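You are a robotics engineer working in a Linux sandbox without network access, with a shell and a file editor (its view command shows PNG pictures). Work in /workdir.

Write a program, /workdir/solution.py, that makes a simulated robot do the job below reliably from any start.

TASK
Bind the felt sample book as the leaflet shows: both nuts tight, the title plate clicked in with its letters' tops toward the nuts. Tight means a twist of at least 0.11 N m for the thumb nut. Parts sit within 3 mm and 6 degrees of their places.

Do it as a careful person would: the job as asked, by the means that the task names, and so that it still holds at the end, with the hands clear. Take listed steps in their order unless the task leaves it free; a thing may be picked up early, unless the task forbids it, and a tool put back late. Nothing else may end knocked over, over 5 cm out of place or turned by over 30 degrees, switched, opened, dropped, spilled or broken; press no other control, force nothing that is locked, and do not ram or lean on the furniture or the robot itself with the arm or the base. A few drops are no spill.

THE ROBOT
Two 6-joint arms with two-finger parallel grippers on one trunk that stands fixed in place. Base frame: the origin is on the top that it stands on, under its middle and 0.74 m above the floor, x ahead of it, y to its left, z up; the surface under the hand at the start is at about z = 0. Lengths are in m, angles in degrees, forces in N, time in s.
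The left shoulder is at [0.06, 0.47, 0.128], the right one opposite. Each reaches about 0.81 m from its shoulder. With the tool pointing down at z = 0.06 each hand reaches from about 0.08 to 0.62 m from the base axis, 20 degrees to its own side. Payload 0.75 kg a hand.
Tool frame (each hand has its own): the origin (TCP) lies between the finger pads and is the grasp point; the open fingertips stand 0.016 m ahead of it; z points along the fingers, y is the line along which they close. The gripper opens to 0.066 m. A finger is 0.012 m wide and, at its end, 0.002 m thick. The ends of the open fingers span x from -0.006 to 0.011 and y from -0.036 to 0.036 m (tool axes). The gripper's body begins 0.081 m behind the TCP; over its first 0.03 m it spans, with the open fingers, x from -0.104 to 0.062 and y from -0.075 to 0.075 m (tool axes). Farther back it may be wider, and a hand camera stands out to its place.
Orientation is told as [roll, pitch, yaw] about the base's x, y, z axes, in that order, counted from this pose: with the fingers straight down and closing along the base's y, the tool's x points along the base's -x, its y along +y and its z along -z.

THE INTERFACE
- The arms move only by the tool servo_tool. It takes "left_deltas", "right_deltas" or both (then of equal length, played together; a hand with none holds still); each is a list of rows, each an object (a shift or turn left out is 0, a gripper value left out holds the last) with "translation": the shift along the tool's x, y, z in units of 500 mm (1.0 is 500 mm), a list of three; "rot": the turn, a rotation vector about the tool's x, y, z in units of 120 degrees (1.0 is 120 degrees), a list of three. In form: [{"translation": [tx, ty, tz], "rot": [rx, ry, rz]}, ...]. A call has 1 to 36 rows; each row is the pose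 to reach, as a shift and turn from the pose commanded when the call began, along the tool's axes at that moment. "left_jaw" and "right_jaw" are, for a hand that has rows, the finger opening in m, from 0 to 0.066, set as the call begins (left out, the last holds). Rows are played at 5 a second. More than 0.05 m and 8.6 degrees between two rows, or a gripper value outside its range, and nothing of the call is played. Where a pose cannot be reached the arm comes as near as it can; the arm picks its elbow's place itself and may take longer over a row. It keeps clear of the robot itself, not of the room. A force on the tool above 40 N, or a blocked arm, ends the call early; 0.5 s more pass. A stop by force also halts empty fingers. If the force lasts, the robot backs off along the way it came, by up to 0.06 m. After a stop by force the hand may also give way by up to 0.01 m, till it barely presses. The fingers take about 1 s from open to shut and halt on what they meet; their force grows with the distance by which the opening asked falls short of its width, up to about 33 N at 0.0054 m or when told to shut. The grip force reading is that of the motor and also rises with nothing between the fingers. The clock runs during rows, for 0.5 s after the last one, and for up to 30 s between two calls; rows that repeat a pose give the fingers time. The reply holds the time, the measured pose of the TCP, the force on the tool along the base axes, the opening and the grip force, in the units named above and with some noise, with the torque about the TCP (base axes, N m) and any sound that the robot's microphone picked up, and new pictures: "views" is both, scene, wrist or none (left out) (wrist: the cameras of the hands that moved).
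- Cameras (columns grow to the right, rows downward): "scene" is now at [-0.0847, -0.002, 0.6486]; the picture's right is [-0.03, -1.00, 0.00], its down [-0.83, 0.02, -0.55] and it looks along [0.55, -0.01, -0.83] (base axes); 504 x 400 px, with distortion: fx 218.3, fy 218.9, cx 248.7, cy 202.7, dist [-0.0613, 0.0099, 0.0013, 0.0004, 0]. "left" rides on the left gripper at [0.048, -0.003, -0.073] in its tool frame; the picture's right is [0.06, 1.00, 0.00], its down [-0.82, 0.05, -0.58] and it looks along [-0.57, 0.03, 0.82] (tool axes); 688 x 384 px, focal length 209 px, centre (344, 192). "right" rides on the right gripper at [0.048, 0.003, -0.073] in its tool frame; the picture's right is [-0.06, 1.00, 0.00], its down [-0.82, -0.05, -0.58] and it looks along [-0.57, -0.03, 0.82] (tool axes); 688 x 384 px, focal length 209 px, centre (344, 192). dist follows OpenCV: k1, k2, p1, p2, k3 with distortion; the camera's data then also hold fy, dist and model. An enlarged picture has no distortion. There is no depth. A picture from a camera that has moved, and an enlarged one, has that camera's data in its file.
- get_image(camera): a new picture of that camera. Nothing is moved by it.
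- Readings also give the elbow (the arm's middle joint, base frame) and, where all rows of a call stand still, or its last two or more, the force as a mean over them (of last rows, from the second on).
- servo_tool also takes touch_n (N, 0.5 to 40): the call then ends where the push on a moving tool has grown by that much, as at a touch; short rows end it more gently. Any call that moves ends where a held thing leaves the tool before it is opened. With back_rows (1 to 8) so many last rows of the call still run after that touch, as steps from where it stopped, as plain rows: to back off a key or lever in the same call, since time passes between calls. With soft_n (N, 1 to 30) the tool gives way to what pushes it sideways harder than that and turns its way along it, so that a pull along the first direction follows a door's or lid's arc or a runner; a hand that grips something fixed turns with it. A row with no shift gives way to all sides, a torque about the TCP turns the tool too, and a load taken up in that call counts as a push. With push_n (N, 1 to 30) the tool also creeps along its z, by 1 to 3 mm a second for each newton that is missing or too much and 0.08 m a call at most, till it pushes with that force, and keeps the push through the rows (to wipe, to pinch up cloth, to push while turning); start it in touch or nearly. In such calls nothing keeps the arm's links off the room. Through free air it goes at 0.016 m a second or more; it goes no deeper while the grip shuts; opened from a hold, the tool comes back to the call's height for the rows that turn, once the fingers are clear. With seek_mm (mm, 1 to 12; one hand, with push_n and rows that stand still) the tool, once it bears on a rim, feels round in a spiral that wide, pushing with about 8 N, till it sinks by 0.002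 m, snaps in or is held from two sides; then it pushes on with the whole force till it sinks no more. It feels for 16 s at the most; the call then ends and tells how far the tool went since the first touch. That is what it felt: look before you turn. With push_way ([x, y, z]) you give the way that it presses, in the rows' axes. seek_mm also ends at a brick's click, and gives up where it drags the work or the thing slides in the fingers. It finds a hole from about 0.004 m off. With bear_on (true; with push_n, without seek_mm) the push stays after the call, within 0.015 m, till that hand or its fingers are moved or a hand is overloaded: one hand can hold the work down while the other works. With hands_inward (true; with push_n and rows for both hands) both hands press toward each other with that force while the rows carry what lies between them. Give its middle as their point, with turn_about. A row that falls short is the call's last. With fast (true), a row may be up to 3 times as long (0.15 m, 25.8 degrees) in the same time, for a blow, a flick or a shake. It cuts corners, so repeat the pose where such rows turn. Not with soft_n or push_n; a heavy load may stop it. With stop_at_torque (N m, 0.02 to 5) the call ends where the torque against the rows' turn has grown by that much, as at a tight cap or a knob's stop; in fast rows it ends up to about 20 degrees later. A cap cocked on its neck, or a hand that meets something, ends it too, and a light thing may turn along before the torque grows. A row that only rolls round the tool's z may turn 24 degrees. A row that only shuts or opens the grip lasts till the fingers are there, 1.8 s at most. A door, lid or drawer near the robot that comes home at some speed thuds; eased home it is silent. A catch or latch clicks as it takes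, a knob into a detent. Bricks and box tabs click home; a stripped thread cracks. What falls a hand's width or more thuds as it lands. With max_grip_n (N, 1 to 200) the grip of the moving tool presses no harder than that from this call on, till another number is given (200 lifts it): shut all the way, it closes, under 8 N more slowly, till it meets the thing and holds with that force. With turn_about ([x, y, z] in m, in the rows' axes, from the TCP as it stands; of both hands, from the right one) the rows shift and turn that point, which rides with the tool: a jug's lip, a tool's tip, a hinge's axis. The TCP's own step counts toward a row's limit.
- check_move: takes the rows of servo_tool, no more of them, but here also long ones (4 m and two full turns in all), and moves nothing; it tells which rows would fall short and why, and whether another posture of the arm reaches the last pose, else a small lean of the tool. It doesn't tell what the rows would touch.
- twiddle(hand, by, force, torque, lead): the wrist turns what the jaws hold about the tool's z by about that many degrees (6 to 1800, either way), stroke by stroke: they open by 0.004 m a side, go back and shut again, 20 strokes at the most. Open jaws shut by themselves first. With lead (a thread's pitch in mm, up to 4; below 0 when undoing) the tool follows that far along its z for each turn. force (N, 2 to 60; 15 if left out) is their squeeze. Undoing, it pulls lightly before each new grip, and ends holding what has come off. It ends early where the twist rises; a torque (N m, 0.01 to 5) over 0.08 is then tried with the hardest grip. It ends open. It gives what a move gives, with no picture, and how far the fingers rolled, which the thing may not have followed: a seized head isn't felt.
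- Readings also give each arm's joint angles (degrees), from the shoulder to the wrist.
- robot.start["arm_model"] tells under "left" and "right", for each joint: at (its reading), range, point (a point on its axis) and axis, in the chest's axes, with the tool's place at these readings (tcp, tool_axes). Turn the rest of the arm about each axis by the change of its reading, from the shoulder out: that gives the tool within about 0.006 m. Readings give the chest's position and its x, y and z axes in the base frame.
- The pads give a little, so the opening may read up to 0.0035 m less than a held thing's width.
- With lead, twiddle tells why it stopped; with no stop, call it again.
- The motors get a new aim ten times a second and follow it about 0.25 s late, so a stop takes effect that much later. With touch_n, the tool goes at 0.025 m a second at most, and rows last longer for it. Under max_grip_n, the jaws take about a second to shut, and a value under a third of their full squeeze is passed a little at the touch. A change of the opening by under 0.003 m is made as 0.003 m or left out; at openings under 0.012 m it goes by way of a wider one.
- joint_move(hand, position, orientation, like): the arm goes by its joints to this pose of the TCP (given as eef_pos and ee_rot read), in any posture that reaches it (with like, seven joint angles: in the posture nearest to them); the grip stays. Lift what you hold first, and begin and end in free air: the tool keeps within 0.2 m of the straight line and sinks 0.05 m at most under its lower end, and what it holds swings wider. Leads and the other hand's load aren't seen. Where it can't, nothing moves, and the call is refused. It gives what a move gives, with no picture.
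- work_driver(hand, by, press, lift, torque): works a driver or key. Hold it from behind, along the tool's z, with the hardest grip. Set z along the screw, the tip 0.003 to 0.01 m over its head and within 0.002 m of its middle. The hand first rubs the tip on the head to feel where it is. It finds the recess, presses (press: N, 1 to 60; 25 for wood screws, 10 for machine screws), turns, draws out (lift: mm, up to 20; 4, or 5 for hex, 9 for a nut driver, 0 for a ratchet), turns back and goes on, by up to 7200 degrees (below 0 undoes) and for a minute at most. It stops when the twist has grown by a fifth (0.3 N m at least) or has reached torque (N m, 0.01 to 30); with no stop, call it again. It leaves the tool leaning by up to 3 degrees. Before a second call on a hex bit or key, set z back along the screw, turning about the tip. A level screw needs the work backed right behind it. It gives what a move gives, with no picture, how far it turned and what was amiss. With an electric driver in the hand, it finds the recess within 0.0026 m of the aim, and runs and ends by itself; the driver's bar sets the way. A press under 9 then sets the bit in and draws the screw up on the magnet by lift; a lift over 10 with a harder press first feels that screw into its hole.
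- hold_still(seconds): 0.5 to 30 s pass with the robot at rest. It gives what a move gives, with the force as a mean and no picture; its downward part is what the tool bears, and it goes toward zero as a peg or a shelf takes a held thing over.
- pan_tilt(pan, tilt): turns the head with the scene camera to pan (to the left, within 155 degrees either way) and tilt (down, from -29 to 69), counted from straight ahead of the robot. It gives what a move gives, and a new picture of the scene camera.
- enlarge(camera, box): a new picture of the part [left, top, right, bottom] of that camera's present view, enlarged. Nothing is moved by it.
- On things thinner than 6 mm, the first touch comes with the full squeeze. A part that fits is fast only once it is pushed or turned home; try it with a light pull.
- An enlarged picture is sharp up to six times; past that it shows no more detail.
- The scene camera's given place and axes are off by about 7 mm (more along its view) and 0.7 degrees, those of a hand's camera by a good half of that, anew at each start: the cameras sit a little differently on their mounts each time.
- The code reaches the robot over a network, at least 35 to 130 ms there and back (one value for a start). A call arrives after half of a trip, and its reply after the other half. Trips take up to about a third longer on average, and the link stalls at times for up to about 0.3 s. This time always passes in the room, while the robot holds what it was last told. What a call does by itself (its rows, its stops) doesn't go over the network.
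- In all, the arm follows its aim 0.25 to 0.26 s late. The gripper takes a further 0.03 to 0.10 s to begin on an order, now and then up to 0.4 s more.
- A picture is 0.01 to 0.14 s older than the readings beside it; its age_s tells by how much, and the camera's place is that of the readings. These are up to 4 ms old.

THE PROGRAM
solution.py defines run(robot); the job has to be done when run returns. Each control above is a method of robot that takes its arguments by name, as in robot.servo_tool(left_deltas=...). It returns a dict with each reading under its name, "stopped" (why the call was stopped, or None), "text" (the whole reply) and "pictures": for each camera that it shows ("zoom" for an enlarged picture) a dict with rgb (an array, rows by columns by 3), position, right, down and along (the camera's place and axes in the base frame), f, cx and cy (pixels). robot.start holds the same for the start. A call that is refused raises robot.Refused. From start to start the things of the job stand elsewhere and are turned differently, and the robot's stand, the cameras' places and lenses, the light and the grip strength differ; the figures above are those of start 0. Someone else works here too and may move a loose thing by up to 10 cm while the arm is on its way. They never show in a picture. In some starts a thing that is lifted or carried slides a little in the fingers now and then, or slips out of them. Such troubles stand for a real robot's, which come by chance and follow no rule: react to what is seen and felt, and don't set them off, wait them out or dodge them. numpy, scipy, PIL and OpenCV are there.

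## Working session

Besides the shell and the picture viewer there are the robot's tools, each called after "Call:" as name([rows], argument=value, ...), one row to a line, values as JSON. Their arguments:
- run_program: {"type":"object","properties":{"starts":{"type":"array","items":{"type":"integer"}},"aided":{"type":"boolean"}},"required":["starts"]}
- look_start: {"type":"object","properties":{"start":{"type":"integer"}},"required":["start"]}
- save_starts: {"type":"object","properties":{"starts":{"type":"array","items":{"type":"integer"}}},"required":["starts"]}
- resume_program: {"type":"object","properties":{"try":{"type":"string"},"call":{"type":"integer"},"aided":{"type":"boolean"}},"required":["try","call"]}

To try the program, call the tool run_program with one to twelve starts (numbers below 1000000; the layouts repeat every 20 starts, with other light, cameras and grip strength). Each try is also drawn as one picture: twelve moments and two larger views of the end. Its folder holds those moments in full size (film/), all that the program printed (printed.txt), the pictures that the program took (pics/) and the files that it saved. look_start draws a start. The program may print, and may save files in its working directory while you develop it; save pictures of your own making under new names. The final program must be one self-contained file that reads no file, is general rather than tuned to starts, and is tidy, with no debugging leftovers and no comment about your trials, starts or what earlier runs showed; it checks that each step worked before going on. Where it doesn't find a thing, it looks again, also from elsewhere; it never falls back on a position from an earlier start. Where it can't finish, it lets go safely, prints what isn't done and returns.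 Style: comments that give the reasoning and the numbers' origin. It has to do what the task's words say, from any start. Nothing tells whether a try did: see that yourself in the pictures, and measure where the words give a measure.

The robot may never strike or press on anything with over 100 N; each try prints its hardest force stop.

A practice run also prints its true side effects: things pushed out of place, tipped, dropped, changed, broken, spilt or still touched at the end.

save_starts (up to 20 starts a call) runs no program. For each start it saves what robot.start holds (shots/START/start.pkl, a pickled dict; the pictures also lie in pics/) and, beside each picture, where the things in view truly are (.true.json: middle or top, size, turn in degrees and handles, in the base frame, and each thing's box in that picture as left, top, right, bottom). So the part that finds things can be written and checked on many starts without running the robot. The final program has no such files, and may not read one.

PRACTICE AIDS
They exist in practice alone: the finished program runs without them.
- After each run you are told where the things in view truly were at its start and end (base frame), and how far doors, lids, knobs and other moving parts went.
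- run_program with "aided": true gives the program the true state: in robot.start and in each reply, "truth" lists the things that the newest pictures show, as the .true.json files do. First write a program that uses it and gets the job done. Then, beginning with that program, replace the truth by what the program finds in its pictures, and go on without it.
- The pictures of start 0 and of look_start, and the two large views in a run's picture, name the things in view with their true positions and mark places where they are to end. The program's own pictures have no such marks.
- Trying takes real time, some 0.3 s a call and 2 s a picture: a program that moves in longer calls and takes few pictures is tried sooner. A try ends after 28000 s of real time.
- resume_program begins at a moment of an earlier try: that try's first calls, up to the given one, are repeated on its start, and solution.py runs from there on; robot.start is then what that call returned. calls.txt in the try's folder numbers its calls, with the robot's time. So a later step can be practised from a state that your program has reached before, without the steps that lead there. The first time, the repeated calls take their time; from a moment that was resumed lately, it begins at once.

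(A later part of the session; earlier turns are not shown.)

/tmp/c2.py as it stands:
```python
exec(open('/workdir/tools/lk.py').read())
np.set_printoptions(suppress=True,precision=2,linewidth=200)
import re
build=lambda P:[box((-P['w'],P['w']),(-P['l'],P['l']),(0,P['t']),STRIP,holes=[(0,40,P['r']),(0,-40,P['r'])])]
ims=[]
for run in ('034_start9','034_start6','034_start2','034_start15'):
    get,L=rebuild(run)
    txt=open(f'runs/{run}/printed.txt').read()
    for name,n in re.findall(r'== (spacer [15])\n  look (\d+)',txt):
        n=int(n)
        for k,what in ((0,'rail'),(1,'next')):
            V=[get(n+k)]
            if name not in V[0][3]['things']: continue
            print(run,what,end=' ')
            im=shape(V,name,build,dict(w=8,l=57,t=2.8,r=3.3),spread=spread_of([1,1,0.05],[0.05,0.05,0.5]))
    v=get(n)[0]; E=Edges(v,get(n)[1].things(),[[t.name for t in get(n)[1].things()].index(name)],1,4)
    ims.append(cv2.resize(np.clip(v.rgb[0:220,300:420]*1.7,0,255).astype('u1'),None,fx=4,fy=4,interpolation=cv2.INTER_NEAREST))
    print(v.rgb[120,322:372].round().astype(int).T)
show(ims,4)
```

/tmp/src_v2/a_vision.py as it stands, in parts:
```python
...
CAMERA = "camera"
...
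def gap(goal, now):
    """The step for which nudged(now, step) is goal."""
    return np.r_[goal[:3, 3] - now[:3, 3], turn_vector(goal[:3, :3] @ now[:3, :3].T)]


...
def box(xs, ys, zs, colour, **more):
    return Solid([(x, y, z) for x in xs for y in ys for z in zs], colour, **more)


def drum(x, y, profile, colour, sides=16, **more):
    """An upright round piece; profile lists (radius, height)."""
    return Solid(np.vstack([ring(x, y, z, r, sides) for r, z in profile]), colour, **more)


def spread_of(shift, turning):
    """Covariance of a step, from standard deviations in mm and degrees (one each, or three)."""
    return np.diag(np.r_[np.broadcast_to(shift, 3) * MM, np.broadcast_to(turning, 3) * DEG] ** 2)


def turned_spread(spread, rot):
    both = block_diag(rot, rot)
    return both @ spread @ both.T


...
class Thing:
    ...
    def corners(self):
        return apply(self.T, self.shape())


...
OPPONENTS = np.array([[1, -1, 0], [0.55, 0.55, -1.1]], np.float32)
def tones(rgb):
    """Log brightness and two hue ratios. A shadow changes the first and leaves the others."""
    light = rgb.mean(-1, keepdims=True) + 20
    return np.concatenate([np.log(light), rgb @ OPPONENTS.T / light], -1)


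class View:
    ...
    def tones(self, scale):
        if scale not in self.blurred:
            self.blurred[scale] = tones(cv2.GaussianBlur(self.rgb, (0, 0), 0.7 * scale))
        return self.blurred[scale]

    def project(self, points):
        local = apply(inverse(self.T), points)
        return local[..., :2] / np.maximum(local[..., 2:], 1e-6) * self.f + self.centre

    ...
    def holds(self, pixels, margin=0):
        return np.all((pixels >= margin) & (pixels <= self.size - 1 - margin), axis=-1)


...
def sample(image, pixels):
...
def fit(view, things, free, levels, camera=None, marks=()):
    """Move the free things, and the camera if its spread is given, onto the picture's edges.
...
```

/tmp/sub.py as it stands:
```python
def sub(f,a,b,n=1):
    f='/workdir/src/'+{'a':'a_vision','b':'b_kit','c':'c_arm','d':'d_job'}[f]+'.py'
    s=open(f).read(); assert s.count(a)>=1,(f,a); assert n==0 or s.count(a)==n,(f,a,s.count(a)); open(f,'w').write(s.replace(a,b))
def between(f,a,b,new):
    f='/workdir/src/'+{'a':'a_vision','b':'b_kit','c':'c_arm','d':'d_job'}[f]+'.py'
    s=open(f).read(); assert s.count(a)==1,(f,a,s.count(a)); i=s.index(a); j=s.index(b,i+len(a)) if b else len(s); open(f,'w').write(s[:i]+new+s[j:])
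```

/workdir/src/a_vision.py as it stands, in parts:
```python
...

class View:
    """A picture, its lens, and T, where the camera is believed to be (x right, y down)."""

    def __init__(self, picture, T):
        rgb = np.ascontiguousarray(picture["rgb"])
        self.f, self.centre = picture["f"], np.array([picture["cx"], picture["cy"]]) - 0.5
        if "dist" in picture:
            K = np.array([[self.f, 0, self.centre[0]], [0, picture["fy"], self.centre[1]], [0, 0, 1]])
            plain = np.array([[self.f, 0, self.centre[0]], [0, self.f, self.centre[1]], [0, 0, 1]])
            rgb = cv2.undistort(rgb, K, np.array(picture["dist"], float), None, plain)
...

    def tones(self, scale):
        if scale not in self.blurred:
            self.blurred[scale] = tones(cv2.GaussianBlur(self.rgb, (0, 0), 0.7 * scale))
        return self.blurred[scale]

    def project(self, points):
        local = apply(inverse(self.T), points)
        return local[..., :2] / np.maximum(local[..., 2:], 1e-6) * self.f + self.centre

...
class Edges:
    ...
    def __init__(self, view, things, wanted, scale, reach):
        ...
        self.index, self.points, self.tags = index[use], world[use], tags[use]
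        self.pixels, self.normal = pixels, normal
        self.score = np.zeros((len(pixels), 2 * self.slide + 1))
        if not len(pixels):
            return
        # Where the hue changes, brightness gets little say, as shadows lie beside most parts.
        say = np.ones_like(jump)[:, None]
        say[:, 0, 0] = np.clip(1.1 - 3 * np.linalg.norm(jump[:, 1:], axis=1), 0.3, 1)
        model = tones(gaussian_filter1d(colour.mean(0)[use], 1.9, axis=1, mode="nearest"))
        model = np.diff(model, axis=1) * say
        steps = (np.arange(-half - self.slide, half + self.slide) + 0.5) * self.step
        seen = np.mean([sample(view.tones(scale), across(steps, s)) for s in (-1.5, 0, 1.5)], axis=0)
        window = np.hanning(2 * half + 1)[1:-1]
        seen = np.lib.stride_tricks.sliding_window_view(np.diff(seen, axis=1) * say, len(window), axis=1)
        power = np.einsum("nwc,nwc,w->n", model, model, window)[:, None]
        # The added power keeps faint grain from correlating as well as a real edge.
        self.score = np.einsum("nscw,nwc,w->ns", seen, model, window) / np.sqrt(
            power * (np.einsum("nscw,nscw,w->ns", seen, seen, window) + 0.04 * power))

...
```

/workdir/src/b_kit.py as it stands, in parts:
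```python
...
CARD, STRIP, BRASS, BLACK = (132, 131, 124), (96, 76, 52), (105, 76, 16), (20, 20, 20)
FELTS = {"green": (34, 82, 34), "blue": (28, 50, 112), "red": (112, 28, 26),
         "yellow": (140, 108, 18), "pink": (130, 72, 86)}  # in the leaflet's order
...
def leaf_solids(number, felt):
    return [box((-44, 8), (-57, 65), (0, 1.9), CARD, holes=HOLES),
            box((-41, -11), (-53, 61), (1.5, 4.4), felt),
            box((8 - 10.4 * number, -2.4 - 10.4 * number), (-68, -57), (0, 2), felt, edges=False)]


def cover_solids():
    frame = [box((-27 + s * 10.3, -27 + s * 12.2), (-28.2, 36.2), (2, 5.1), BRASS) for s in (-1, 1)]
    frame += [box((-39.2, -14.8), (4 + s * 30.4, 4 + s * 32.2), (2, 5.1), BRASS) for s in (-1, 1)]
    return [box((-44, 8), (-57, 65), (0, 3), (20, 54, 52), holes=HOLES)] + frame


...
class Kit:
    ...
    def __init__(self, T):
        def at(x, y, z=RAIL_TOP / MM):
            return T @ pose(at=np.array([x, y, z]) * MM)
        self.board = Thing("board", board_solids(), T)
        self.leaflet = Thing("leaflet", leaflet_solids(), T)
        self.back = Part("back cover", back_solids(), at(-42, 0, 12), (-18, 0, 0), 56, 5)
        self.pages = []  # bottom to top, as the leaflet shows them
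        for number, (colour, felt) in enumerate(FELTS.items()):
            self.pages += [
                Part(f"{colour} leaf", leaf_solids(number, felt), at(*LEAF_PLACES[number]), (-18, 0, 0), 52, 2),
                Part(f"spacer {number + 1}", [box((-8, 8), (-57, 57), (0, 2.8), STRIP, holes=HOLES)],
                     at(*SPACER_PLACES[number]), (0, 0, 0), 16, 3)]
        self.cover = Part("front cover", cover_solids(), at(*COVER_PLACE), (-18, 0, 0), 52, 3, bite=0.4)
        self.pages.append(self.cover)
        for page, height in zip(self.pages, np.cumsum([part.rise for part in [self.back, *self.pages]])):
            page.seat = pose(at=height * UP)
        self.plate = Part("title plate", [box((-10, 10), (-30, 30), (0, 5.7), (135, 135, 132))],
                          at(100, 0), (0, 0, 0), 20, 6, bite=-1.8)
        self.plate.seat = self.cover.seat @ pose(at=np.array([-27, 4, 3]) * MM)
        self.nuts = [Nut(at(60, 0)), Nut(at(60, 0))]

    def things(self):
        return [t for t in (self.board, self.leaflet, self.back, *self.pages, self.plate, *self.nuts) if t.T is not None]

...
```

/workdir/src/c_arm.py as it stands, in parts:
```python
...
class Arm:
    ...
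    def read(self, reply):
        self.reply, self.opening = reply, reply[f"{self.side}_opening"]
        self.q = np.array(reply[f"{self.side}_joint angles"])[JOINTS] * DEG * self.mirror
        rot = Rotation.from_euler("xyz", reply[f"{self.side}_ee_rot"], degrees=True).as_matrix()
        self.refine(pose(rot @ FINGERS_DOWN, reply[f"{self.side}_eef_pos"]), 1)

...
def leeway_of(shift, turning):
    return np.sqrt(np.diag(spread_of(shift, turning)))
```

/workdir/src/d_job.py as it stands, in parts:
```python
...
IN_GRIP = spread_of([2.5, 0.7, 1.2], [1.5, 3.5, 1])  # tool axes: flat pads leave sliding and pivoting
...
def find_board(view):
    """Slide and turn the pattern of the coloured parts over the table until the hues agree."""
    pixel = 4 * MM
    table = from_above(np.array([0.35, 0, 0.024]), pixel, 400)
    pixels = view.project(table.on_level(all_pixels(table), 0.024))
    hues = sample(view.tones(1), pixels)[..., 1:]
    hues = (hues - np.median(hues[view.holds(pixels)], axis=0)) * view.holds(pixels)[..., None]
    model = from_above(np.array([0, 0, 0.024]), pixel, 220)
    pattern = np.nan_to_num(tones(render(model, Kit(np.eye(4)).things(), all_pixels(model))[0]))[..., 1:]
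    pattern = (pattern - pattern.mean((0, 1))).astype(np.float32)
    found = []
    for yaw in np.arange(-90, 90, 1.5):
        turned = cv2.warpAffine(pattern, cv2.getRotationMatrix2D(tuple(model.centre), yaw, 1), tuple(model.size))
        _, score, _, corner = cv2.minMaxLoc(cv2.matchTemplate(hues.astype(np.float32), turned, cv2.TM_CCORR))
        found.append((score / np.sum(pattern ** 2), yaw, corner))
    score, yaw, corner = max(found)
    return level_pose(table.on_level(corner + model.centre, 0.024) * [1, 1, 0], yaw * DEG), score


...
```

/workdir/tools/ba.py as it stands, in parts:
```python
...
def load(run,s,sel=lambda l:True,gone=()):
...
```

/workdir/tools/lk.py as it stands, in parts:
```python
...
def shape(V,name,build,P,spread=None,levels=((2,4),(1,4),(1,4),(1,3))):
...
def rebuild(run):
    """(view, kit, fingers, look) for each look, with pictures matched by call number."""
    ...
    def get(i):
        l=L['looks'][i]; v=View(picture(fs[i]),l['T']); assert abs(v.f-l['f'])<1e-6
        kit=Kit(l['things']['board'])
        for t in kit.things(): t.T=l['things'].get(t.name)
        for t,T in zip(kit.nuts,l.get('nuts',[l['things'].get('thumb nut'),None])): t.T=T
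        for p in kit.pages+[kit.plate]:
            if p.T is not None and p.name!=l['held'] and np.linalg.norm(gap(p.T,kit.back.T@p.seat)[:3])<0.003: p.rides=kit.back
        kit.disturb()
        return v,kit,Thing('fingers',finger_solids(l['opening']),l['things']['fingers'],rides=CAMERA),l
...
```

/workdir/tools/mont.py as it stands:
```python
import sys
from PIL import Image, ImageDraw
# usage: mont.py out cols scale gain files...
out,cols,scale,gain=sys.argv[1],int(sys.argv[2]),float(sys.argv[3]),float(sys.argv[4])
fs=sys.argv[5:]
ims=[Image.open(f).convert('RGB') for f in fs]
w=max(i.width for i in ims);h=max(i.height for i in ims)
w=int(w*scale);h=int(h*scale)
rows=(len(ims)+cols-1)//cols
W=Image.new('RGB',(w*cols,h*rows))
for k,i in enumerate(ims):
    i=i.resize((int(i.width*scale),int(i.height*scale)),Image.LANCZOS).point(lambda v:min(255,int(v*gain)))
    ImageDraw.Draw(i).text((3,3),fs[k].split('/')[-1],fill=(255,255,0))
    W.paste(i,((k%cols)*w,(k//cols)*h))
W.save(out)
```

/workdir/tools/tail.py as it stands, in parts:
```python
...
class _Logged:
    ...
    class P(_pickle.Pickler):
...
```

View /workdir/pics/m.png

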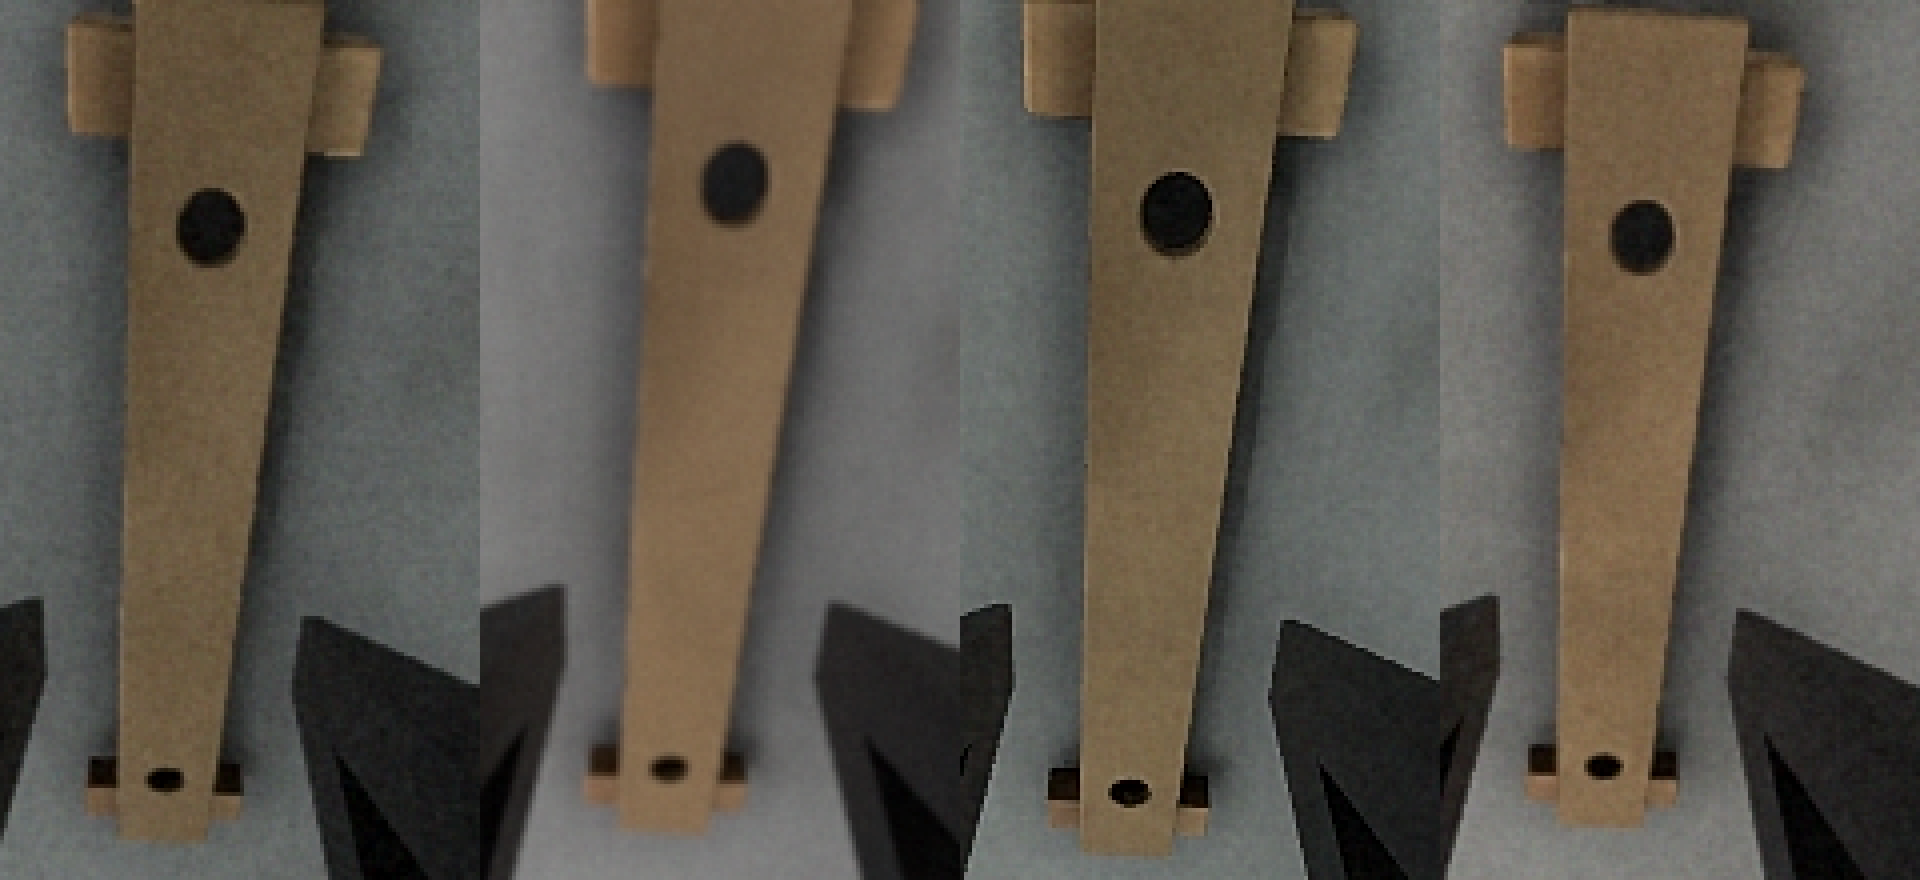

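```bash
cd /workdir; cp -r src /tmp/src_v3; cat > /tmp/c3.py <<'E'
exec(open('/workdir/tools/lk.py').read())
np.set_printoptions(suppress=True,precision=2,linewidth=200)
import collections
stat=collections.defaultdict(list)
for run in sys.argv[1:]:
    get,L=rebuild(run)
    for n in range(4,len(L['looks'])):
        v,kit,fg,l=get(n); things=kit.things()+[fg]
        free=[]
        for t in things:
            if t.name==l['held'] and (t.name!='thumb nut' or np.linalg.norm(t.T[:3,3]-fg.T[:3,3])<0.02): t.rides=CAMERA; t.spread=turned_spread(IN_GRIP,fg.T[:3,:3])
            if t.spread is not None and v.holds(v.project(t.corners())).any(): free.append(t)
        T0=[t.T.copy() for t in free]
        E,C=fit(v,things,free,[(1,4),(1,2)],spread_of(0.4,0.1),[kit.board]+[t for t in free if t.rides is not CAMERA])
        for i,t in enumerate(things):
            m=E.index==i
            if m.sum()>=20:
                kind=re.sub(r' \d','',t.name).split()[-1]+(' held' if t.rides is CAMERA else ' seat' if t.rides is kit.back else '')
                ok=E.peak[m]>0.7
                stat[kind].append((E.met[m].mean(),np.sqrt(np.mean(np.minimum(E.miss[m][ok],2)**2)) if ok.any() else 1,np.median(E.peak[m]),*(gap(t.T,T0[free.index(t)])/leeway_of(1,1) if t in free else np.zeros(6))))
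for k in sorted(stat):
    a=np.array(stat[k]); print(f'{k:12s}',len(a),'met',a[:,0].mean().round(3),'p5',np.percentile(a[:,0],5).round(2),'rms',a[:,1].mean().round(3),'peak',a[:,2].mean().round(3),'moved',a[:,3:].mean(0),a[:,3:].std(0))
E
sed -i '1a import re' /tmp/c3.py
time python /tmp/c3.py 034_start9 034_start6
python - <<'E'
exec(open('/tmp/sub.py').read())
between('a','    def tones(self, scale):','    def project(self','''    def smooth(self, scale):
        if scale not in self.blurred:
            self.blurred[scale] = cv2.GaussianBlur(self.rgb, (0, 0), 0.7 * scale)
        return self.blurred[scale]

''')
sub('a','''class View:
''','''def contrasts(profiles):
    """The steps in brightness and hue along colour profiles, relative to each one's mean brightness."""
    steps = np.diff(profiles, axis=1) / (profiles.mean((1, 2), keepdims=True) + 20)
    return np.concatenate([steps.mean(-1, keepdims=True), steps @ OPPONENTS.T], -1)


class View:
''')
sub('a','''        model = tones(gaussian_filter1d(colour.mean(0)[use], 1.9, axis=1, mode="nearest"))
        model = np.diff(model, axis=1) * say
''','''        model = contrasts(gaussian_filter1d(colour.mean(0)[use], 1.9, axis=1, mode="nearest")) * say
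''')
sub('a','sample(view.tones(scale), across','sample(view.smooth(scale), across')
sub('a','sliding_window_view(np.diff(seen, axis=1) * say','sliding_window_view(contrasts(seen) * say')
sub('d','sample(view.tones(1), pixels)','tones(sample(view.smooth(1), pixels))')
E
python /tmp/c3.py 034_start9 034_start6; python /tmp/c2.py | grep spacer
```

```text
board        234 met 0.96 p5 0.88 rms 0.303 peak 0.937 moved [0. 0. 0. 0. 0. 0.] [0. 0. 0. 0. 0. 0.]
cover        121 met 0.848 p5 0.48 rms 0.471 peak 0.833 moved [ 0.03 -0.03  0.    0.    0.   -0.  ] [0.18 0.18 0.03 0.02 0.02 0.08]
cover held   4 met 0.951 p5 0.93 rms 0.423 peak 0.911 moved [-0.    0.01  0.01 -0.01 -0.01  0.01] [0.   0.01 0.01 0.01 0.02 0.01]
cover seat   99 met 0.973 p5 0.89 rms 0.345 peak 0.906 moved [ 0.38 -0.13 -0.25 -0.02 -0.48  0.01] [0.27 0.32 0.26 0.1  0.41 0.18]
leaf         44 met 0.955 p5 0.85 rms 0.253 peak 0.929 moved [ 0.   -0.01  0.02 -0.   -0.   -0.  ] [0.03 0.04 0.03 0.01 0.01 0.01]
leaf held    24 met 0.921 p5 0.85 rms 0.394 peak 0.929 moved [ 0.02 -0.01  0.03 -0.   -0.01  0.  ] [0.03 0.05 0.03 0.02 0.02 0.01]
leaf seat    62 met 0.908 p5 0.56 rms 0.304 peak 0.916 moved [ 0.03 -0.   -0.14 -0.   -0.01  0.05] [0.44 0.26 0.34 0.08 0.57 0.14]
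nut          95 met 0.707 p5 0.54 rms 0.644 peak 0.881 moved [-0.03  0.02  0.01 -0.   -0.    0.  ] [0.06 0.07 0.01 0.   0.   0.  ]
nut held     9 met 0.896 p5 0.81 rms 0.438 peak 0.898 moved [ 0.03 -0.02  0.01 -0.04  0.14  0.03] [0.14 0.15 0.21 0.5  0.33 0.03]
plate        98 met 0.973 p5 0.91 rms 0.178 peak 0.963 moved [ 0.01  0.    0.    0.    0.   -0.  ] [0.04 0.04 0.02 0.01 0.01 0.01]
plate held   6 met 0.905 p5 0.78 rms 0.219 peak 0.872 moved [ 0.02 -0.15  0.23 -0.22 -0.07 -0.09] [0.02 0.19 0.29 0.32 0.15 0.17]
plate seat   4 met 0.827 p5 0.51 rms 0.253 peak 0.815 moved [ 0.09 -0.17  0.57 -0.01 -0.05 -0.21] [0.12 0.25 0.32 0.02 0.07 0.32]
spacer       25 met 0.708 p5 0.5 rms 0.62 peak 0.85 moved [ 0.01 -0.    0.03  0.   -0.    0.01] [0.03 0.03 0.03 0.01 0.01 0.02]
spacer held  27 met 0.886 p5 0.76 rms 0.369 peak 0.896 moved [ 0.06 -0.02  0.   -0.    0.06 -0.01] [0.06 0.08 0.14 0.11 0.24 0.02]
spacer seat  47 met 0.64 p5 0.01 rms 0.403 peak 0.766 moved [ 0.16 -0.06  0.02  0.    0.02  0.02] [0.24 0.24 0.33 0.05 0.05 0.13]
board        234 met 0.958 p5 0.86 rms 0.309 peak 0.934 moved [0. 0. 0. 0. 0. 0.] [0. 0. 0. 0. 0. 0.]
cover        120 met 0.855 p5 0.53 rms 0.433 peak 0.832 moved [ 0.02 -0.05  0.01  0.01  0.01 -0.  ] [0.19 0.2  0.04 0.03 0.02 0.09]
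cover held   4 met 0.969 p5 0.96 rms 0.379 peak 0.906 moved [-0.02  0.02 -0.05  0.02  0.19  0.03] [0.01 0.03 0.02 0.01 0.04 0.02]
cover seat   99 met 0.982 p5 0.93 rms 0.259 peak 0.9 moved [ 0.34 -0.11 -0.37 -0.01 -0.48  0.03] [0.24 0.36 0.24 0.09 0.43 0.18]
leaf         44 met 0.961 p5 0.85 rms 0.226 peak 0.927 moved [-0.04 -0.02  0.02  0.   -0.01 -0.  ] [0.03 0.06 0.03 0.01 0.02 0.01]
leaf held    24 met 0.922 p5 0.84 rms 0.408 peak 0.918 moved [-0.04 -0.07  0.09 -0.02 -0.29  0.01] [0.04 0.16 0.09 0.08 0.12 0.02]
leaf seat    62 met 0.912 p5 0.56 rms 0.3 peak 0.91 moved [-0.06  0.01 -0.17 -0.   -0.19  0.05] [0.47 0.29 0.39 0.1  0.62 0.14]
nut          95 met 0.772 p5 0.62 rms 0.552 peak 0.892 moved [0.01 0.01 0.   0.   0.   0.  ] [0.1  0.11 0.03 0.   0.   0.  ]
nut held     11 met 0.885 p5 0.78 rms 0.403 peak 0.903 moved [-0.1  -0.2   0.4   0.18 -0.01  0.03] [0.13 0.16 0.18 0.48 0.3  0.03]
plate        99 met 0.94 p5 0.86 rms 0.156 peak 0.967 moved [0.03 0.02 0.01 0.   0.01 0.  ] [0.05 0.05 0.02 0.01 0.01 0.01]
plate held   6 met 0.895 p5 0.77 rms 0.238 peak 0.815 moved [-0.06 -0.28  0.37 -0.26 -0.14  0.  ] [0.04 0.35 0.39 0.34 0.22 0.12]
plate seat   4 met 0.779 p5 0.49 rms 0.309 peak 0.765 moved [ 0.01 -0.17  0.54  0.   -0.05 -0.14] [0.1  0.25 0.29 0.01 0.07 0.13]
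spacer       25 met 0.835 p5 0.62 rms 0.399 peak 0.863 moved [ 0.02 -0.04  0.02 -0.   -0.    0.03] [0.15 0.16 0.07 0.01 0.01 0.05]
spacer held  27 met 0.875 p5 0.73 rms 0.303 peak 0.892 moved [ 0.03  0.   -0.13 -0.    0.12  0.01] [0.07 0.17 0.21 0.28 0.25 0.04]
spacer seat  45 met 0.563 p5 0.0 rms 0.331 peak 0.743 moved [ 0.12 -0.05 -0.01  0.01  0.01  0.01] [0.29 0.25 0.25 0.03 0.06 0.16]
034_start9 rail spacer 1 {'w': 8.05, 'l': 56.89, 't': 3.05, 'r': 3.1} [0.06 0.41 0.33 0.12] rms 0.09966135007131463
034_start9 next spacer 1 {'w': 7.97, 'l': 57.0, 't': 2.92, 'r': 3.38} [0.04 0.13 0.2  0.05] rms 0.16187337404338537
034_start9 rail spacer 5 {'w': 8.08, 'l': 56.92, 't': 2.91, 'r': 3.16} [0.06 0.41 0.33 0.11] rms 0.13666805661987746
034_start6 rail spacer 1 {'w': 8.11, 'l': 56.94, 't': 2.9, 'r': 3.1} [0.06 0.41 0.34 0.1 ] rms 0.19073493808812322
034_start6 next spacer 1 {'w': 7.98, 'l': 56.86, 't': 2.89, 'r': 3.34} [0.04 0.35 0.22 0.05] rms 0.16167688691144871
034_start6 rail spacer 5 {'w': 8.09, 'l': 56.88, 't': 3.02, 'r': 3.08} [0.06 0.41 0.33 0.1 ] rms 0.07673064702826547
034_start2 rail spacer 1 {'w': 8.02, 'l': 56.88, 't': 2.9, 'r': 3.27} [0.06 0.41 0.32 0.11] rms 0.09564922400099876
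034_start2 next spacer 1 {'w': 7.98, 'l': 56.8, 't': 2.93, 'r': 3.39} [0.04 0.36 0.2  0.04] rms 0.1051347779259188
034_start2 rail spacer 5 {'w': 8.01, 'l': 56.91, 't': 3.0, 'r': 3.27} [0.06 0.41 0.32 0.1 ] rms 0.0708180143099825
034_start2 next spacer 5 {'w': 7.98, 'l': 56.75, 't': 2.93, 'r': 3.36} [0.04 0.36 0.22 0.05] rms 0.11632186029286869
034_start15 rail spacer 1 {'w': 8.04, 'l': 57.11, 't': 2.78, 'r': 3.18} [0.07 0.18 0.35 0.12] rms 0.12867129255724016
034_start15 next spacer 1 {'w': 7.97, 'l': 56.95, 't': 2.84, 'r': 3.38} [0.03 0.09 0.19 0.04] rms 0.17649098694683657
034_start15 rail spacer 5 {'w': 8.06, 'l': 57.14, 't': 2.71, 'r': 3.14} [0.07 0.26 0.35 0.11] rms 0.10880105495134411
034_start15 next spacer 5 {'w': 7.96, 'l': 57.05, 't': 2.79, 'r': 3.37} [0.03 0.1  0.19 0.05] rms 0.12601891373634488
real	1m1.583s
user	1m56.795s
sys	0m0.642s
```

```bash
cd /workdir; cat > /tmp/c4.py <<'E'
exec(open('/workdir/tools/lk.py').read())
np.set_printoptions(suppress=True,precision=2,linewidth=200)
def near(l,name,d):
    T=l['things'].get(name)
    return T is not None and np.linalg.norm(T[:3,3]-l['T'][:3,3])<d
def leaf(number,felt):
    return lambda P:[box((P['x0'], P['x1']), (P['y0'], P['y1']), (0, P['t']), CARD, holes=[(0,40,P['r']),(0,-40,P['r'])]),
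            box((P['fx0'], P['fx1']), (P['fy0'], P['fy1']), (1.5, P['ft']), felt),
            box((8 - 10.4 * number, -2.4 - 10.4 * number), (-68, -57), (0, 2), felt, edges=False)]
def cover(P):
    frame = [box((P['cx'] + s * P['ix'], P['cx'] + s * P['ox']), (P['cy']-P['oy'], P['cy']+P['oy']), (2, P['h']), BRASS) for s in (-1, 1)]
    frame += [box((P['cx']-P['ox'], P['cx']+P['ox']), (P['cy'] + s * P['iy'], P['cy'] + s * P['oy']), (2, P['h']), BRASS) for s in (-1, 1)]
    return [box((P['x0'], P['x1']), (P['y0'], P['y1']), (0, P['t']), (20, 54, 52), holes=[(0,40,P['r']),(0,-40,P['r'])])] + frame
def back(P):
    posts = [drum(0, y, [(P['r'], 4), (P['r'], P['h1']), (P['r2'], P['h'])], BRASS) for y in (40,-40)]
    return [box((P['x0'], P['x1']), (-P['y'], P['y']), (0, P['t']), (34, 36, 42))] + posts
def nut(P):
    return [drum(0, 0, [(P['rc'], P['z0']), (P['r'], P['z1']), (P['r'], P['z2']), (P['rt'], P['h'])], BRASS, sides=24), drum(0, 0, [(P['rc'], 0), (P['rc'], 4.5)], BRASS),
            *[drum(0, 0, [(P['b'], z - 0.03), (P['b'], z + 0.03)], (30, 22, 8)) for z in (0, P['h'])]]
for run in ('034_start9','034_start2','034_start15'):
    get,L=rebuild(run); ls=L['looks']; print(run)
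    def views(name,cond,n=10):
        ix=[i for i,l in enumerate(ls) if i>3 and near(l,name,0.16) and cond(l)]
        return [get(i) for i in ix[::max(1,len(ix)//n)][:n]]
    for k in (0,2):
        name=list(FELTS)[k]+' leaf'; nxt=f'spacer {k+1}'
        shape(views(name,lambda l:np.linalg.norm(l['things'][nxt][:2,3]-l['things']['back cover'][:2,3])>0.1),name,leaf(k,list(FELTS.values())[k]),dict(x0=-44,x1=8,y0=-57,y1=65,t=1.9,r=3.3,fx0=-41,fx1=-11,fy0=-53,fy1=61,ft=4.4))
    shape(views('front cover',lambda l:l['nuts'][1] is None,14),'front cover',cover,dict(x0=-44,x1=8,y0=-57,y1=65,t=3,r=3.3,cx=-27,cy=4,ix=10.3,ox=12.2,iy=30.4,oy=32.2,h=5.1))
    shape(views('back cover',lambda l:np.linalg.norm(l['things']['blue leaf'][:2,3]-l['things']['back cover'][:2,3])>0.1),'back cover',back,dict(x0=-46,x1=10,y=69,t=4.8,r=2.5,h1=40.9,r2=1.6,h=42))
    shape(views('title plate',lambda l:1),'title plate',lambda P:[box((-P['x'],P['x']),(-P['y'],P['y']),(0,P['t']),(135,135,132))],dict(x=10,y=30,t=5.7))
    shape(views('thumb nut',lambda l:l['nuts'][1] is None,14),'thumb nut',nut,dict(rc=5.9,z0=3,r=8.9,z1=4.4,z2=12.2,rt=7.7,h=13,b=2.7))
E
python /tmp/c4.py 2>&1 | cut -c1-330
```

```text
034_start9
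green leaf {'x0': -44.06, 'x1': 8.08, 'y0': -57.35, 'y1': 65.0, 't': 1.99, 'r': 3.34, 'fx0': -40.74, 'fx1': -11.1, 'fy0': -52.49, 'fy1': 61.0, 'ft': 4.69} [0.12 0.07 0.27 0.5  0.21 0.04 0.12 0.08 0.37 0.5  0.3 ] rms 0.10797970891281893
red leaf {'x0': -44.07, 'x1': 8.07, 'y0': -57.03, 'y1': 65.0, 't': 1.93, 'r': 3.26, 'fx0': -40.75, 'fx1': -11.14, 'fy0': -52.69, 'fy1': 61.0, 'ft': 4.77} [0.14 0.1  0.27 0.5  0.25 0.07 0.13 0.1  0.38 0.5  0.31] rms 0.09336966163251177
front cover {'x0': -43.88, 'x1': 7.89, 'y0': -56.99, 'y1': 64.8, 't': 2.9, 'r': 3.35, 'cx': -27.07, 'cy': 4.21, 'ix': 10.3, 'ox': 12.13, 'iy': 30.76, 'oy': 32.27, 'h': 5.01} [0.08 0.06 0.08 0.18 0.15 0.04 0.07 0.18 0.07 0.03 0.18 0.19 0.16] rms 0.1446614685902307
back cover {'x0': -45.86, 'x1': 10.44, 'y': 68.6, 't': 4.96, 'r': 2.44, 'h1': 41.04, 'r2': 1.55, 'h': 41.95} [0.19 0.15 0.42 0.38 0.05 0.4  0.43 0.39] rms 0.32234316816743214
title plate {'x': 10.0, 'y': 30.01, 't': 5.67} [0.08 0.39 0.41] rms 0.13652064123845317
thumb nut {'rc': 5.9, 'z0': 3.0, 'r': 8.72, 'z1': 3.27, 'z2': 12.72, 'rt': 7.7, 'h': 13.22, 'b': 2.65} [0.5  0.5  0.06 0.29 0.24 0.5  0.23 0.05] rms 0.2863628694788165
034_start2
green leaf {'x0': -44.02, 'x1': 8.05, 'y0': -57.15, 'y1': 65.0, 't': 1.95, 'r': 3.35, 'fx0': -40.86, 'fx1': -11.06, 'fy0': -52.86, 'fy1': 61.0, 'ft': 4.41} [0.13 0.08 0.27 0.5  0.22 0.05 0.12 0.08 0.38 0.5  0.31] rms 0.06965710319755976
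red leaf {'x0': -43.95, 'x1': 8.02, 'y0': -56.91, 'y1': 65.0, 't': 2.08, 'r': 3.27, 'fx0': -40.8, 'fx1': -11.1, 'fy0': -52.84, 'fy1': 61.0, 'ft': 4.63} [0.13 0.08 0.28 0.5  0.24 0.06 0.12 0.09 0.38 0.5  0.31] rms 0.06644692324903868
front cover {'x0': -43.95, 'x1': 7.82, 'y0': -56.96, 'y1': 64.86, 't': 3.0, 'r': 3.38, 'cx': -27.11, 'cy': 4.1, 'ix': 10.4, 'ox': 12.09, 'iy': 30.6, 'oy': 32.29, 'h': 5.01} [0.09 0.07 0.11 0.21 0.17 0.04 0.07 0.19 0.07 0.03 0.19 0.2  0.17] rms 0.1175558841529345
back cover {'x0': -46.06, 'x1': 10.2, 'y': 68.84, 't': 4.7, 'r': 2.47, 'h1': 41.22, 'r2': 1.55, 'h': 42.08} [0.18 0.13 0.4  0.37 0.05 0.35 0.41 0.37] rms 0.14597389932466892
title plate {'x': 10.11, 'y': 30.38, 't': 5.16} [0.1  0.38 0.31] rms 0.05308576915156383
thumb nut {'rc': 5.9, 'z0': 3.0, 'r': 8.78, 'z1': 3.13, 'z2': 12.61, 'rt': 7.7, 'h': 13.27, 'b': 2.75} [0.5  0.5  0.06 0.31 0.25 0.5  0.23 0.05] rms 0.24716932906500877
034_start15
green leaf {'x0': -44.03, 'x1': 8.11, 'y0': -57.27, 'y1': 65.0, 't': 1.97, 'r': 3.33, 'fx0': -40.7, 'fx1': -11.07, 'fy0': -52.46, 'fy1': 61.0, 'ft': 4.77} [0.12 0.07 0.26 0.5  0.22 0.04 0.12 0.07 0.37 0.5  0.31] rms 0.10717570247891282
red leaf {'x0': -44.08, 'x1': 8.09, 'y0': -57.07, 'y1': 65.0, 't': 1.87, 'r': 3.2, 'fx0': -40.51, 'fx1': -11.21, 'fy0': -51.67, 'fy1': 61.0, 'ft': 5.51} [0.13 0.08 0.27 0.5  0.25 0.06 0.12 0.09 0.37 0.5  0.32] rms 0.11986031165874342
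front cover {'x0': -43.94, 'x1': 7.92, 'y0': -56.94, 'y1': 64.87, 't': 2.79, 'r': 3.35, 'cx': -27.06, 'cy': 3.91, 'ix': 10.34, 'ox': 12.07, 'iy': 30.54, 'oy': 32.3, 'h': 5.07} [0.08 0.07 0.08 0.15 0.16 0.04 0.07 0.09 0.05 0.03 0.09 0.13 0.16] rms 0.11092531303427229
back cover {'x0': -46.04, 'x1': 10.27, 'y': 68.59, 't': 4.65, 'r': 2.44, 'h1': 41.04, 'r2': 1.64, 'h': 41.98} [0.18 0.13 0.4  0.37 0.05 0.36 0.39 0.36] rms 0.25984305100082294
title plate {'x': 10.01, 'y': 30.09, 't': 5.43} [0.07 0.27 0.38] rms 0.13527513222352738
thumb nut {'rc': 4.82, 'z0': 3.0, 'r': 8.79, 'z1': 9.83, 'z2': 12.03, 'rt': 7.7, 'h': 12.78, 'b': 2.75} [0.18 0.5  0.07 0.32 0.26 0.5  0.23 0.05] rms 0.28228588809209243
```

```bash
cd /workdir; python - <<'E'
exec(open('/tmp/sub.py').read())
sub('b','(0, 1.9), CARD','(0, 2), CARD')
sub('b','box((-41, -11), (-53, 61), (1.5, 4.4), felt)','box((-40.8, -11.1), (-52.8, 61), (1.5, 4.6), felt)')
sub('b','box((-27 + s * 10.3, -27 + s * 12.2), (-28.2, 36.2), (2, 5.1), BRASS)','box((-27 + s * 10.4, -27 + s * 12.1), (-28.3, 36.3), (2, 5), BRASS)')
sub('b','box((-39.2, -14.8), (4 + s * 30.4, 4 + s * 32.2), (2, 5.1), BRASS)','box((-39.1, -14.9), (4 + s * 30.5, 4 + s * 32.3), (2, 5), BRASS)')
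sub('b','(0, 2.8), STRIP','(0, 2.9), STRIP')
E
grep -n "look\|stroke" runs/034_start15/printed.txt | sed -n '/look 55/,/look 70/p' | cut -c1-150; python - <<'E'
import pickle,numpy as np
np.set_printoptions(suppress=True,precision=2,linewidth=220)
L=pickle.load(open('/workdir/runs/034_start15/log.pkl','rb'))['log']
for i in range(375,402):
    c=L[i]; r=c[2]
    if c[0]!='servo_tool': print(i,c[0]); continue
    s='left' if 'left_deltas' in c[1] else 'right'
    print(i,s,c[1].get(s+'_jaw'),np.array(r[s+'_eef_pos'])*1000,r[s+'_joint angles'],r[s+'_force'],r[s+'_torque'],r[s+'_opening'],r[s+'_gripper_force'],r.get('heard'))
E
```

```text
224:  look 55 call 316 left blur 1.5 met 0.99 of 417 back cover:0/0 thumb nut:17/22
225:  look 56 call 319 left blur 0.4 met 0.90 of 404 back cover:26/57 thumb nut:20/26
226:  look 57 call 322 left blur 0.4 met 0.93 of 420 back cover:14/14 thumb nut:16/25
227:  look 58 call 325 left blur 0.4 met 0.98 of 359 back cover:33/36 thumb nut:23/26
229:  look 59 call 327 left blur 0.4 met 0.97 of 417 back cover:0/0 thumb nut:15/22
230:   stroke nut -3.7 miss [ 0.23  0.58 -0.6 ] went [ 1.03  0.74 -0.77] 0.0165 [ 0.04  0.08  0.01  0.03  0.01  0.04  0.02  0.02  0.05  0.    0.02 -0.
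231:  look 60 call 345 left blur 0.5 met 0.98 of 405 back cover:0/0 thumb nut:22/27
232:   stroke nut -4.4 miss [-1.09  0.31 -0.26] went [ 0.49  0.2  -0.59] 0.0158 [ 0.06 -0.02  0.02 -0.01  0.02  0.04  0.05  0.01 -0.02]
233:  look 61 call 359 left blur 0.4 met 0.98 of 395 back cover:0/0 thumb nut:23/28
234:   stroke nut -4.9 miss [-1.31 -0.31  0.14] went [-0.61 -0.01 -0.7 ] 0.0155 [ 0.07 -0.04  0.03  0.04  0.02  0.    0.    0.04  0.03]
235:  look 62 call 373 left blur 0.3 met 0.97 of 403 back cover:0/0 thumb nut:20/28
236:   stroke nut -5.3 miss [-1.46 -0.14  0.35] went [-0.44 -0.01 -0.52] 0.0155 [ 0.02  0.03 -0.    0.04 -0.02  0.03  0.04  0.08  0.09  0.11  0.16  0.
237:  look 63 call 390 left blur 0.3 met 0.97 of 400 back cover:0/0 thumb nut:22/28
239:  look 64 call 394 left blur 0.3 met 0.98 of 400 back cover:0/0 thumb nut:21/26
240:   stroke nut -5.9 miss [-1.26 -0.28 -0.1 ] went [-0.25 -0.21 -0.82] 0.0155 [ 0.05  0.04  0.02  0.03  0.03 -0.    0.02  0.04  0.01]
241:  look 65 call 408 left blur 0.3 met 0.98 of 405 back cover:0/0 thumb nut:21/27
242:   stroke nut -6.5 miss [-1.22 -0.46 -0.02] went [-0.42  0.11 -0.89] 0.0155 [0.04 0.03 0.03 0.03 0.02 0.06 0.07 0.03 0.  ]
243:  look 66 call 422 left blur 0.3 met 0.96 of 407 back cover:0/0 thumb nut:16/28
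244:   stroke nut -6.7 miss [ 0.51 -0.42  0.09] went [ 0.52 -0.45 -0.48] 0.0155 [ 0.06  0.07  0.07  0.02 -0.    0.03  0.03  0.06  0.02]
245:  look 67 call 436 left blur 0.3 met 0.97 of 401 back cover:0/0 thumb nut:22/30
246:   stroke nut -7.6 miss [ 1.34 -0.75  0.32] went [ 0.01 -0.86 -0.65] 0.0158 [0.03 0.08 0.05 0.07 0.03 0.05 0.07 0.11 0.03 0.01 0.04 0.06 0.13 0.12
247:  look 68 call 456 left blur 0.3 met 0.97 of 395 back cover:0/0 thumb nut:18/24
249:  look 69 call 460 left blur 0.4 met 0.97 of 412 back cover:0/0 thumb nut:17/26
250:   stroke nut -8.4 miss [-0.62  1.05 -1.53] went [-0.98  0.14 -0.26] 0.0158 [0.16 0.2  0.18]
251:  look 70 call 468 left blur 0.6 met 0.99 of 386 back cover:3/3 thumb nut:20/23
375 left None [271.3  80.4  64.6] [60.2, 22.0, 0.0, 91.5, 3.2, 66.4, 94.2] [1.7, -2.1, 3.7] [0.12, -0.07, 0.01] 0.0158 32.9 None
376 left None [271.2  80.3  64.5] [60.2, 22.0, 0.0, 91.5, 3.2, 66.3, 61.3] [-0.4, -0.5, 0.6] [-0.09, -0.05, -0.02] 0.0158 32.7 None
377 left None [271.1  80.2  64.4] [60.2, 22.0, 0.0, 91.6, 3.2, 66.3, 28.3] [0.2, -0.2, 1.2] [-0.01, -0.05, 0.02] 0.0158 32.9 None
378 left None [271.   80.1  64.4] [60.3, 22.0, 0.0, 91.6, 3.2, 66.3, -4.8] [-0.8, 1.2, 0.4] [-0.11, -0.09, -0.03] 0.0158 33.3 None
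379 left None [270.9  80.1  64.3] [60.3, 22.0, 0.0, 91.6, 3.2, 66.3, -37.4] [-1.0, 1.3, 0.1] [-0.13, -0.12, 0.02] 0.0158 33.0 None
380 left None [270.8  80.2  64.2] [60.3, 22.0, 0.0, 91.6, 3.2, 66.3, -70.4] [-0.6, 1.7, 0.7] [-0.21, -0.18, 0.03] 0.0158 32.6 None
381 left None [271.   80.5  64.2] [60.2, 22.0, 0.0, 91.6, 3.2, 66.4, -103.4] [0.9, -1.6, 2.9] [0.22, -0.1, 0.05] 0.0155 32.5 None
382 left None [271.   80.5  64.2] [60.2, 22.0, 0.0, 91.6, 3.2, 66.4, -111.4] [1.1, -0.2, 2.9] [-0.02, -0.02, 0.07] 0.0155 32.8 None
383 left None [271.1  80.5  64.2] [60.2, 22.0, 0.0, 91.6, 3.2, 66.3, -119.1] [1.0, -1.2, 2.9] [0.01, -0.02, 0.09] 0.0155 33.3 None
384 left None [271.2  80.5  64.2] [60.2, 22.0, 0.0, 91.6, 3.2, 66.3, -126.6] [2.0, -1.3, 3.4] [-0.01, -0.02, 0.14] 0.0155 32.7 None
385 left None [271.2  80.5  64.2] [60.2, 22.0, 0.0, 91.6, 3.2, 66.3, -134.9] [1.9, -1.9, 3.3] [-0.01, -0.02, 0.16] 0.0155 33.3 None
386 left None [271.2  80.6  64.3] [60.2, 22.0, 0.0, 91.6, 3.2, 66.3, -135.2] [-0.8, 2.2, 0.5] [-0.31, -0.15, 0.16] 0.0155 32.8 None
387 left 0.027 [271.3  80.7  64.4] [60.2, 22.0, 0.0, 91.6, 3.3, 66.4, -136.0] [1.1, -2.0, -0.7] [0.1, 0.03, 0.01] 0.0265 0.1 None
388 left None [269.5  81.2  64.6] [60.3, 21.9, 0.0, 91.7, 3.3, 66.6, 134.5] [-0.4, 0.8, -0.8] [-0.08, -0.06, -0.02] 0.0265 0.1 None
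389 get_image
390 left None [270.3  81.1  64.6] [60.3, 21.9, 0.0, 91.6, 3.1, 66.5, 135.0] [0.8, 0.7, -0.9] [0.09, 0.12, 0.0] 0.0267 0.0 None
391 left None [271.6  80.6  64.9] [60.2, 21.9, 0.0, 91.6, 3.1, 66.3, 0.4] [-1.1, 3.4, -1.9] [-0.06, -0.09, 0.02] 0.0265 0.1 None
392 left None [272.1  80.5  65.1] [60.2, 21.9, 0.0, 91.6, 3.1, 66.2, 134.3] [-0.1, 1.2, -0.6] [0.02, -0.05, 0.02] 0.0265 0.1 None
393 get_image
394 left 0.0 [270.8  80.4  65.4] [60.3, 21.9, 0.0, 91.5, 3.1, 66.4, 135.2] [-1.9, 3.5, -0.5] [-0.13, -0.09, 0.01] 0.0155 33.1 None
395 left None [270.9  80.3  65.4] [60.3, 21.9, 0.0, 91.5, 3.1, 66.4, 127.5] [-0.6, 0.9, -0.1] [0.03, -0.06, 0.03] 0.0155 33.1 None
396 left None [271.1  80.2  65.3] [60.3, 21.9, 0.0, 91.5, 3.1, 66.4, 94.5] [-0.7, 2.4, 1.7] [-0.01, 0.01, 0.02] 0.0155 33.6 None
397 left None [271.1  80.   65.2] [60.3, 21.9, 0.0, 91.5, 3.1, 66.3, 61.4] [-0.6, 3.2, 0.7] [-0.13, -0.06, 0.01] 0.0155 32.3 None
398 left None [271.   79.9  65.1] [60.3, 22.0, 0.0, 91.5, 3.2, 66.3, 28.2] [-1.2, 2.5, 0.0] [-0.09, -0.02, 0.01] 0.0155 32.8 None
399 left None [270.8  79.9  64.9] [60.3, 22.0, 0.0, 91.5, 3.2, 66.3, -4.8] [0.7, -1.1, 1.1] [0.08, -0.04, 0.01] 0.0155 33.1 None
400 left None [270.5  79.9  64.9] [60.3, 22.0, 0.0, 91.6, 3.2, 66.3, -37.7] [-0.7, 1.2, -0.4] [-0.18, -0.16, -0.01] 0.0155 32.9 None
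401 left None [270.4  79.9  64.8] [60.3, 22.0, 0.0, 91.6, 3.2, 66.3, -70.7] [0.8, -0.9, 2.4] [-0.03, -0.03, 0.0] 0.0155 33.5 None
```

```bash
cd /workdir; for r in runs/033_start[14] runs/034*; do echo $r; grep "^fingers" $r/printed.txt; grep "press 6" $r/printed.txt; grep -A3 "== title" $r/printed.txt | tail -1 | cut -c1-40;  done; sed -n '/== title/,$p' runs/034_start15/printed.txt | head -24 | cut -c1-150; python tools/mont.py pics/m.png 2 0.95 1.0 runs/034_start15/look094.jpg runs/034_start15/look097.jpg runs/034_start15/look101.jpg runs/034_start15/look103.jpg
```

```text
runs/033_start1
fingers 0.9746835443037974 [ 48.56   2.02 -92.24]
fingers 0.9871794871794872 [ 42.45   1.14 -88.54]
  press 6 [-0.44  0.61  0.15  0.79 -0.56  0.02] [0.4, 1.5, 13.7] None
  look 137 call 952 right blur 1.4 met 0
runs/033_start4
fingers 0.9090909090909091 [ 45.74  -5.12 -93.85]
fingers 0.8846153846153846 [ 43.88   2.47 -92.01]
  press 6 [ 1.4   0.15 -0.36 -0.43 -0.04  0.31] [0.3, -0.9, 13.5] None
  look 100 call 751 left blur 1.4 met 0.
runs/034_start15
fingers 0.4936708860759494 [ 50.93  -3.29 -94.77]
fingers 0.9390243902439024 [ 52.77   2.29 -91.36]
  press 6 [ 0.52 -1.27  2.23 -0.62 -0.31 -0.19] [-0.3, 0.8, 12.8] None
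  look 93 call 638 left blur 0.9 met 0.9
runs/034_start2
fingers 0.925 [ 47.    -3.79 -84.84]
fingers 0.8552631578947368 [ 45.99   8.71 -92.26]
  press 6 [-0.41  0.31  0.73  0.48 -0.21 -0.03] [1.8, 3.3, 13.5] None
  look 99 call 675 right blur 0.9 met 0.
runs/034_start6
fingers 0.8987341772151899 [ 46.45  -7.   -88.86]
fingers 1.0 [ 50.3    1.44 -83.52]
  press 6 [ 0.35  0.15 -0.48 -0.07 -0.91 -0.62] [0.2, -0.5, 10.5] None
  look 117 call 816 right blur 0.8 met 0
runs/034_start9
fingers 0.95 [ 48.31  -2.33 -89.08]
fingers 0.7215189873417721 [ 48.77   4.87 -89.57]
  press 6 [ 0.    0.48 -1.44  0.46 -0.21 -0.01] [0.6, 2.7, 14.6] None
  look 113 call 701 right blur 0.9 met 0
== title plate
  look 92 call 636 left blur 2.3 met 0.94 of 307 back cover:0/0 thumb nut:0/0 thumb nut:0/0
  ink 0.49795648 1.210835
  look 93 call 638 left blur 0.9 met 0.97 of 229 back cover:0/0 thumb nut:0/0 thumb nut:0/0
  shut 0.0187 [  -0.21   -4.3     4.15 1000.  ]
  look 94 call 644 left blur 1.0 met 0.96 of 337 back cover:0/0 title plate:36/38 thumb nut:29/38 thumb nut:0/0
   back moved [ 0.69 -0.08 -0.03 -0.02  0.01 -0.1 ] grip [ 0.18 -0.38 -1.41 -0.16  0.71 -0.04]
   beside [-0.52  1.07 20.44  0.82 -0.14  0.32] [-1.0, 2.7, -0.9]
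   aligned [ 0.19 -0.39  3.36  0.1   0.17 -0.12] [1.6, -2.8, 2.3]
   engaged [-0.17 -0.18  1.74  0.27  0.32 -0.13] [-0.1, 0.9, 2.8]
   engaged [-0.07 -0.29  1.63  0.29  0.34 -0.07] [2.4, -1.9, 5.3]
   engaged [-0.07 -0.18  1.74  0.32  0.36 -0.08] [0.2, -1.4, 3.3]
  look 95 call 661 left blur 0.6 met 0.96 of 343 back cover:0/0 title plate:38/39 thumb nut:26/38 thumb nut:0/0
   back moved [ 0.38  0.01 -0.03 -0.03  0.   -0.08] grip [-0.09  0.04  0.29  0.19 -0.25 -0.1 ]
   beside [ 0.49 -0.26 18.07 -0.1   0.28  0.02] [-0.5, 0.2, -1.5]
   aligned [ 0.12 -0.44  2.42  0.06  0.07  0.1 ] [-0.7, -0.3, -0.7]
   engaged [-0.12 -0.52  1.51  0.07  0.18  0.08] [-0.3, 0.9, 1.4]
   engaged [-0.14 -0.56  1.4   0.21  0.25  0.06] [-0.5, 1.2, 4.0]
   engaged [-0.12 -0.62  1.32  0.29  0.24  0.03] [0.4, 0.2, 7.3]
  look 96 call 671 left blur 0.6 met 0.91 of 354 back cover:0/0 title plate:28/42 thumb nut:28/43 thumb nut:0/0
   back moved [ 0.36 -0.28 -0.02 -0.   -0.   -0.1 ] grip [-0.84  0.42 -0.91 -0.11  2.86 -0.04]
   seen [ 0.97 -0.73  2.1   3.23  0.12  0.24] [0.4, 0.2, 7.3]
  look 97 call 674 left blur 0.6 met 0.96 of 351 back cover:0/0 title plate:38/38 thumb nut:28/41 thumb nut:0/0
   back moved [ 0.04  0.21 -0.02 -0.03 -0.01  0.05] grip [ 0.87 -0.5   0.82  0.2  -2.66  0.2 ]
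```

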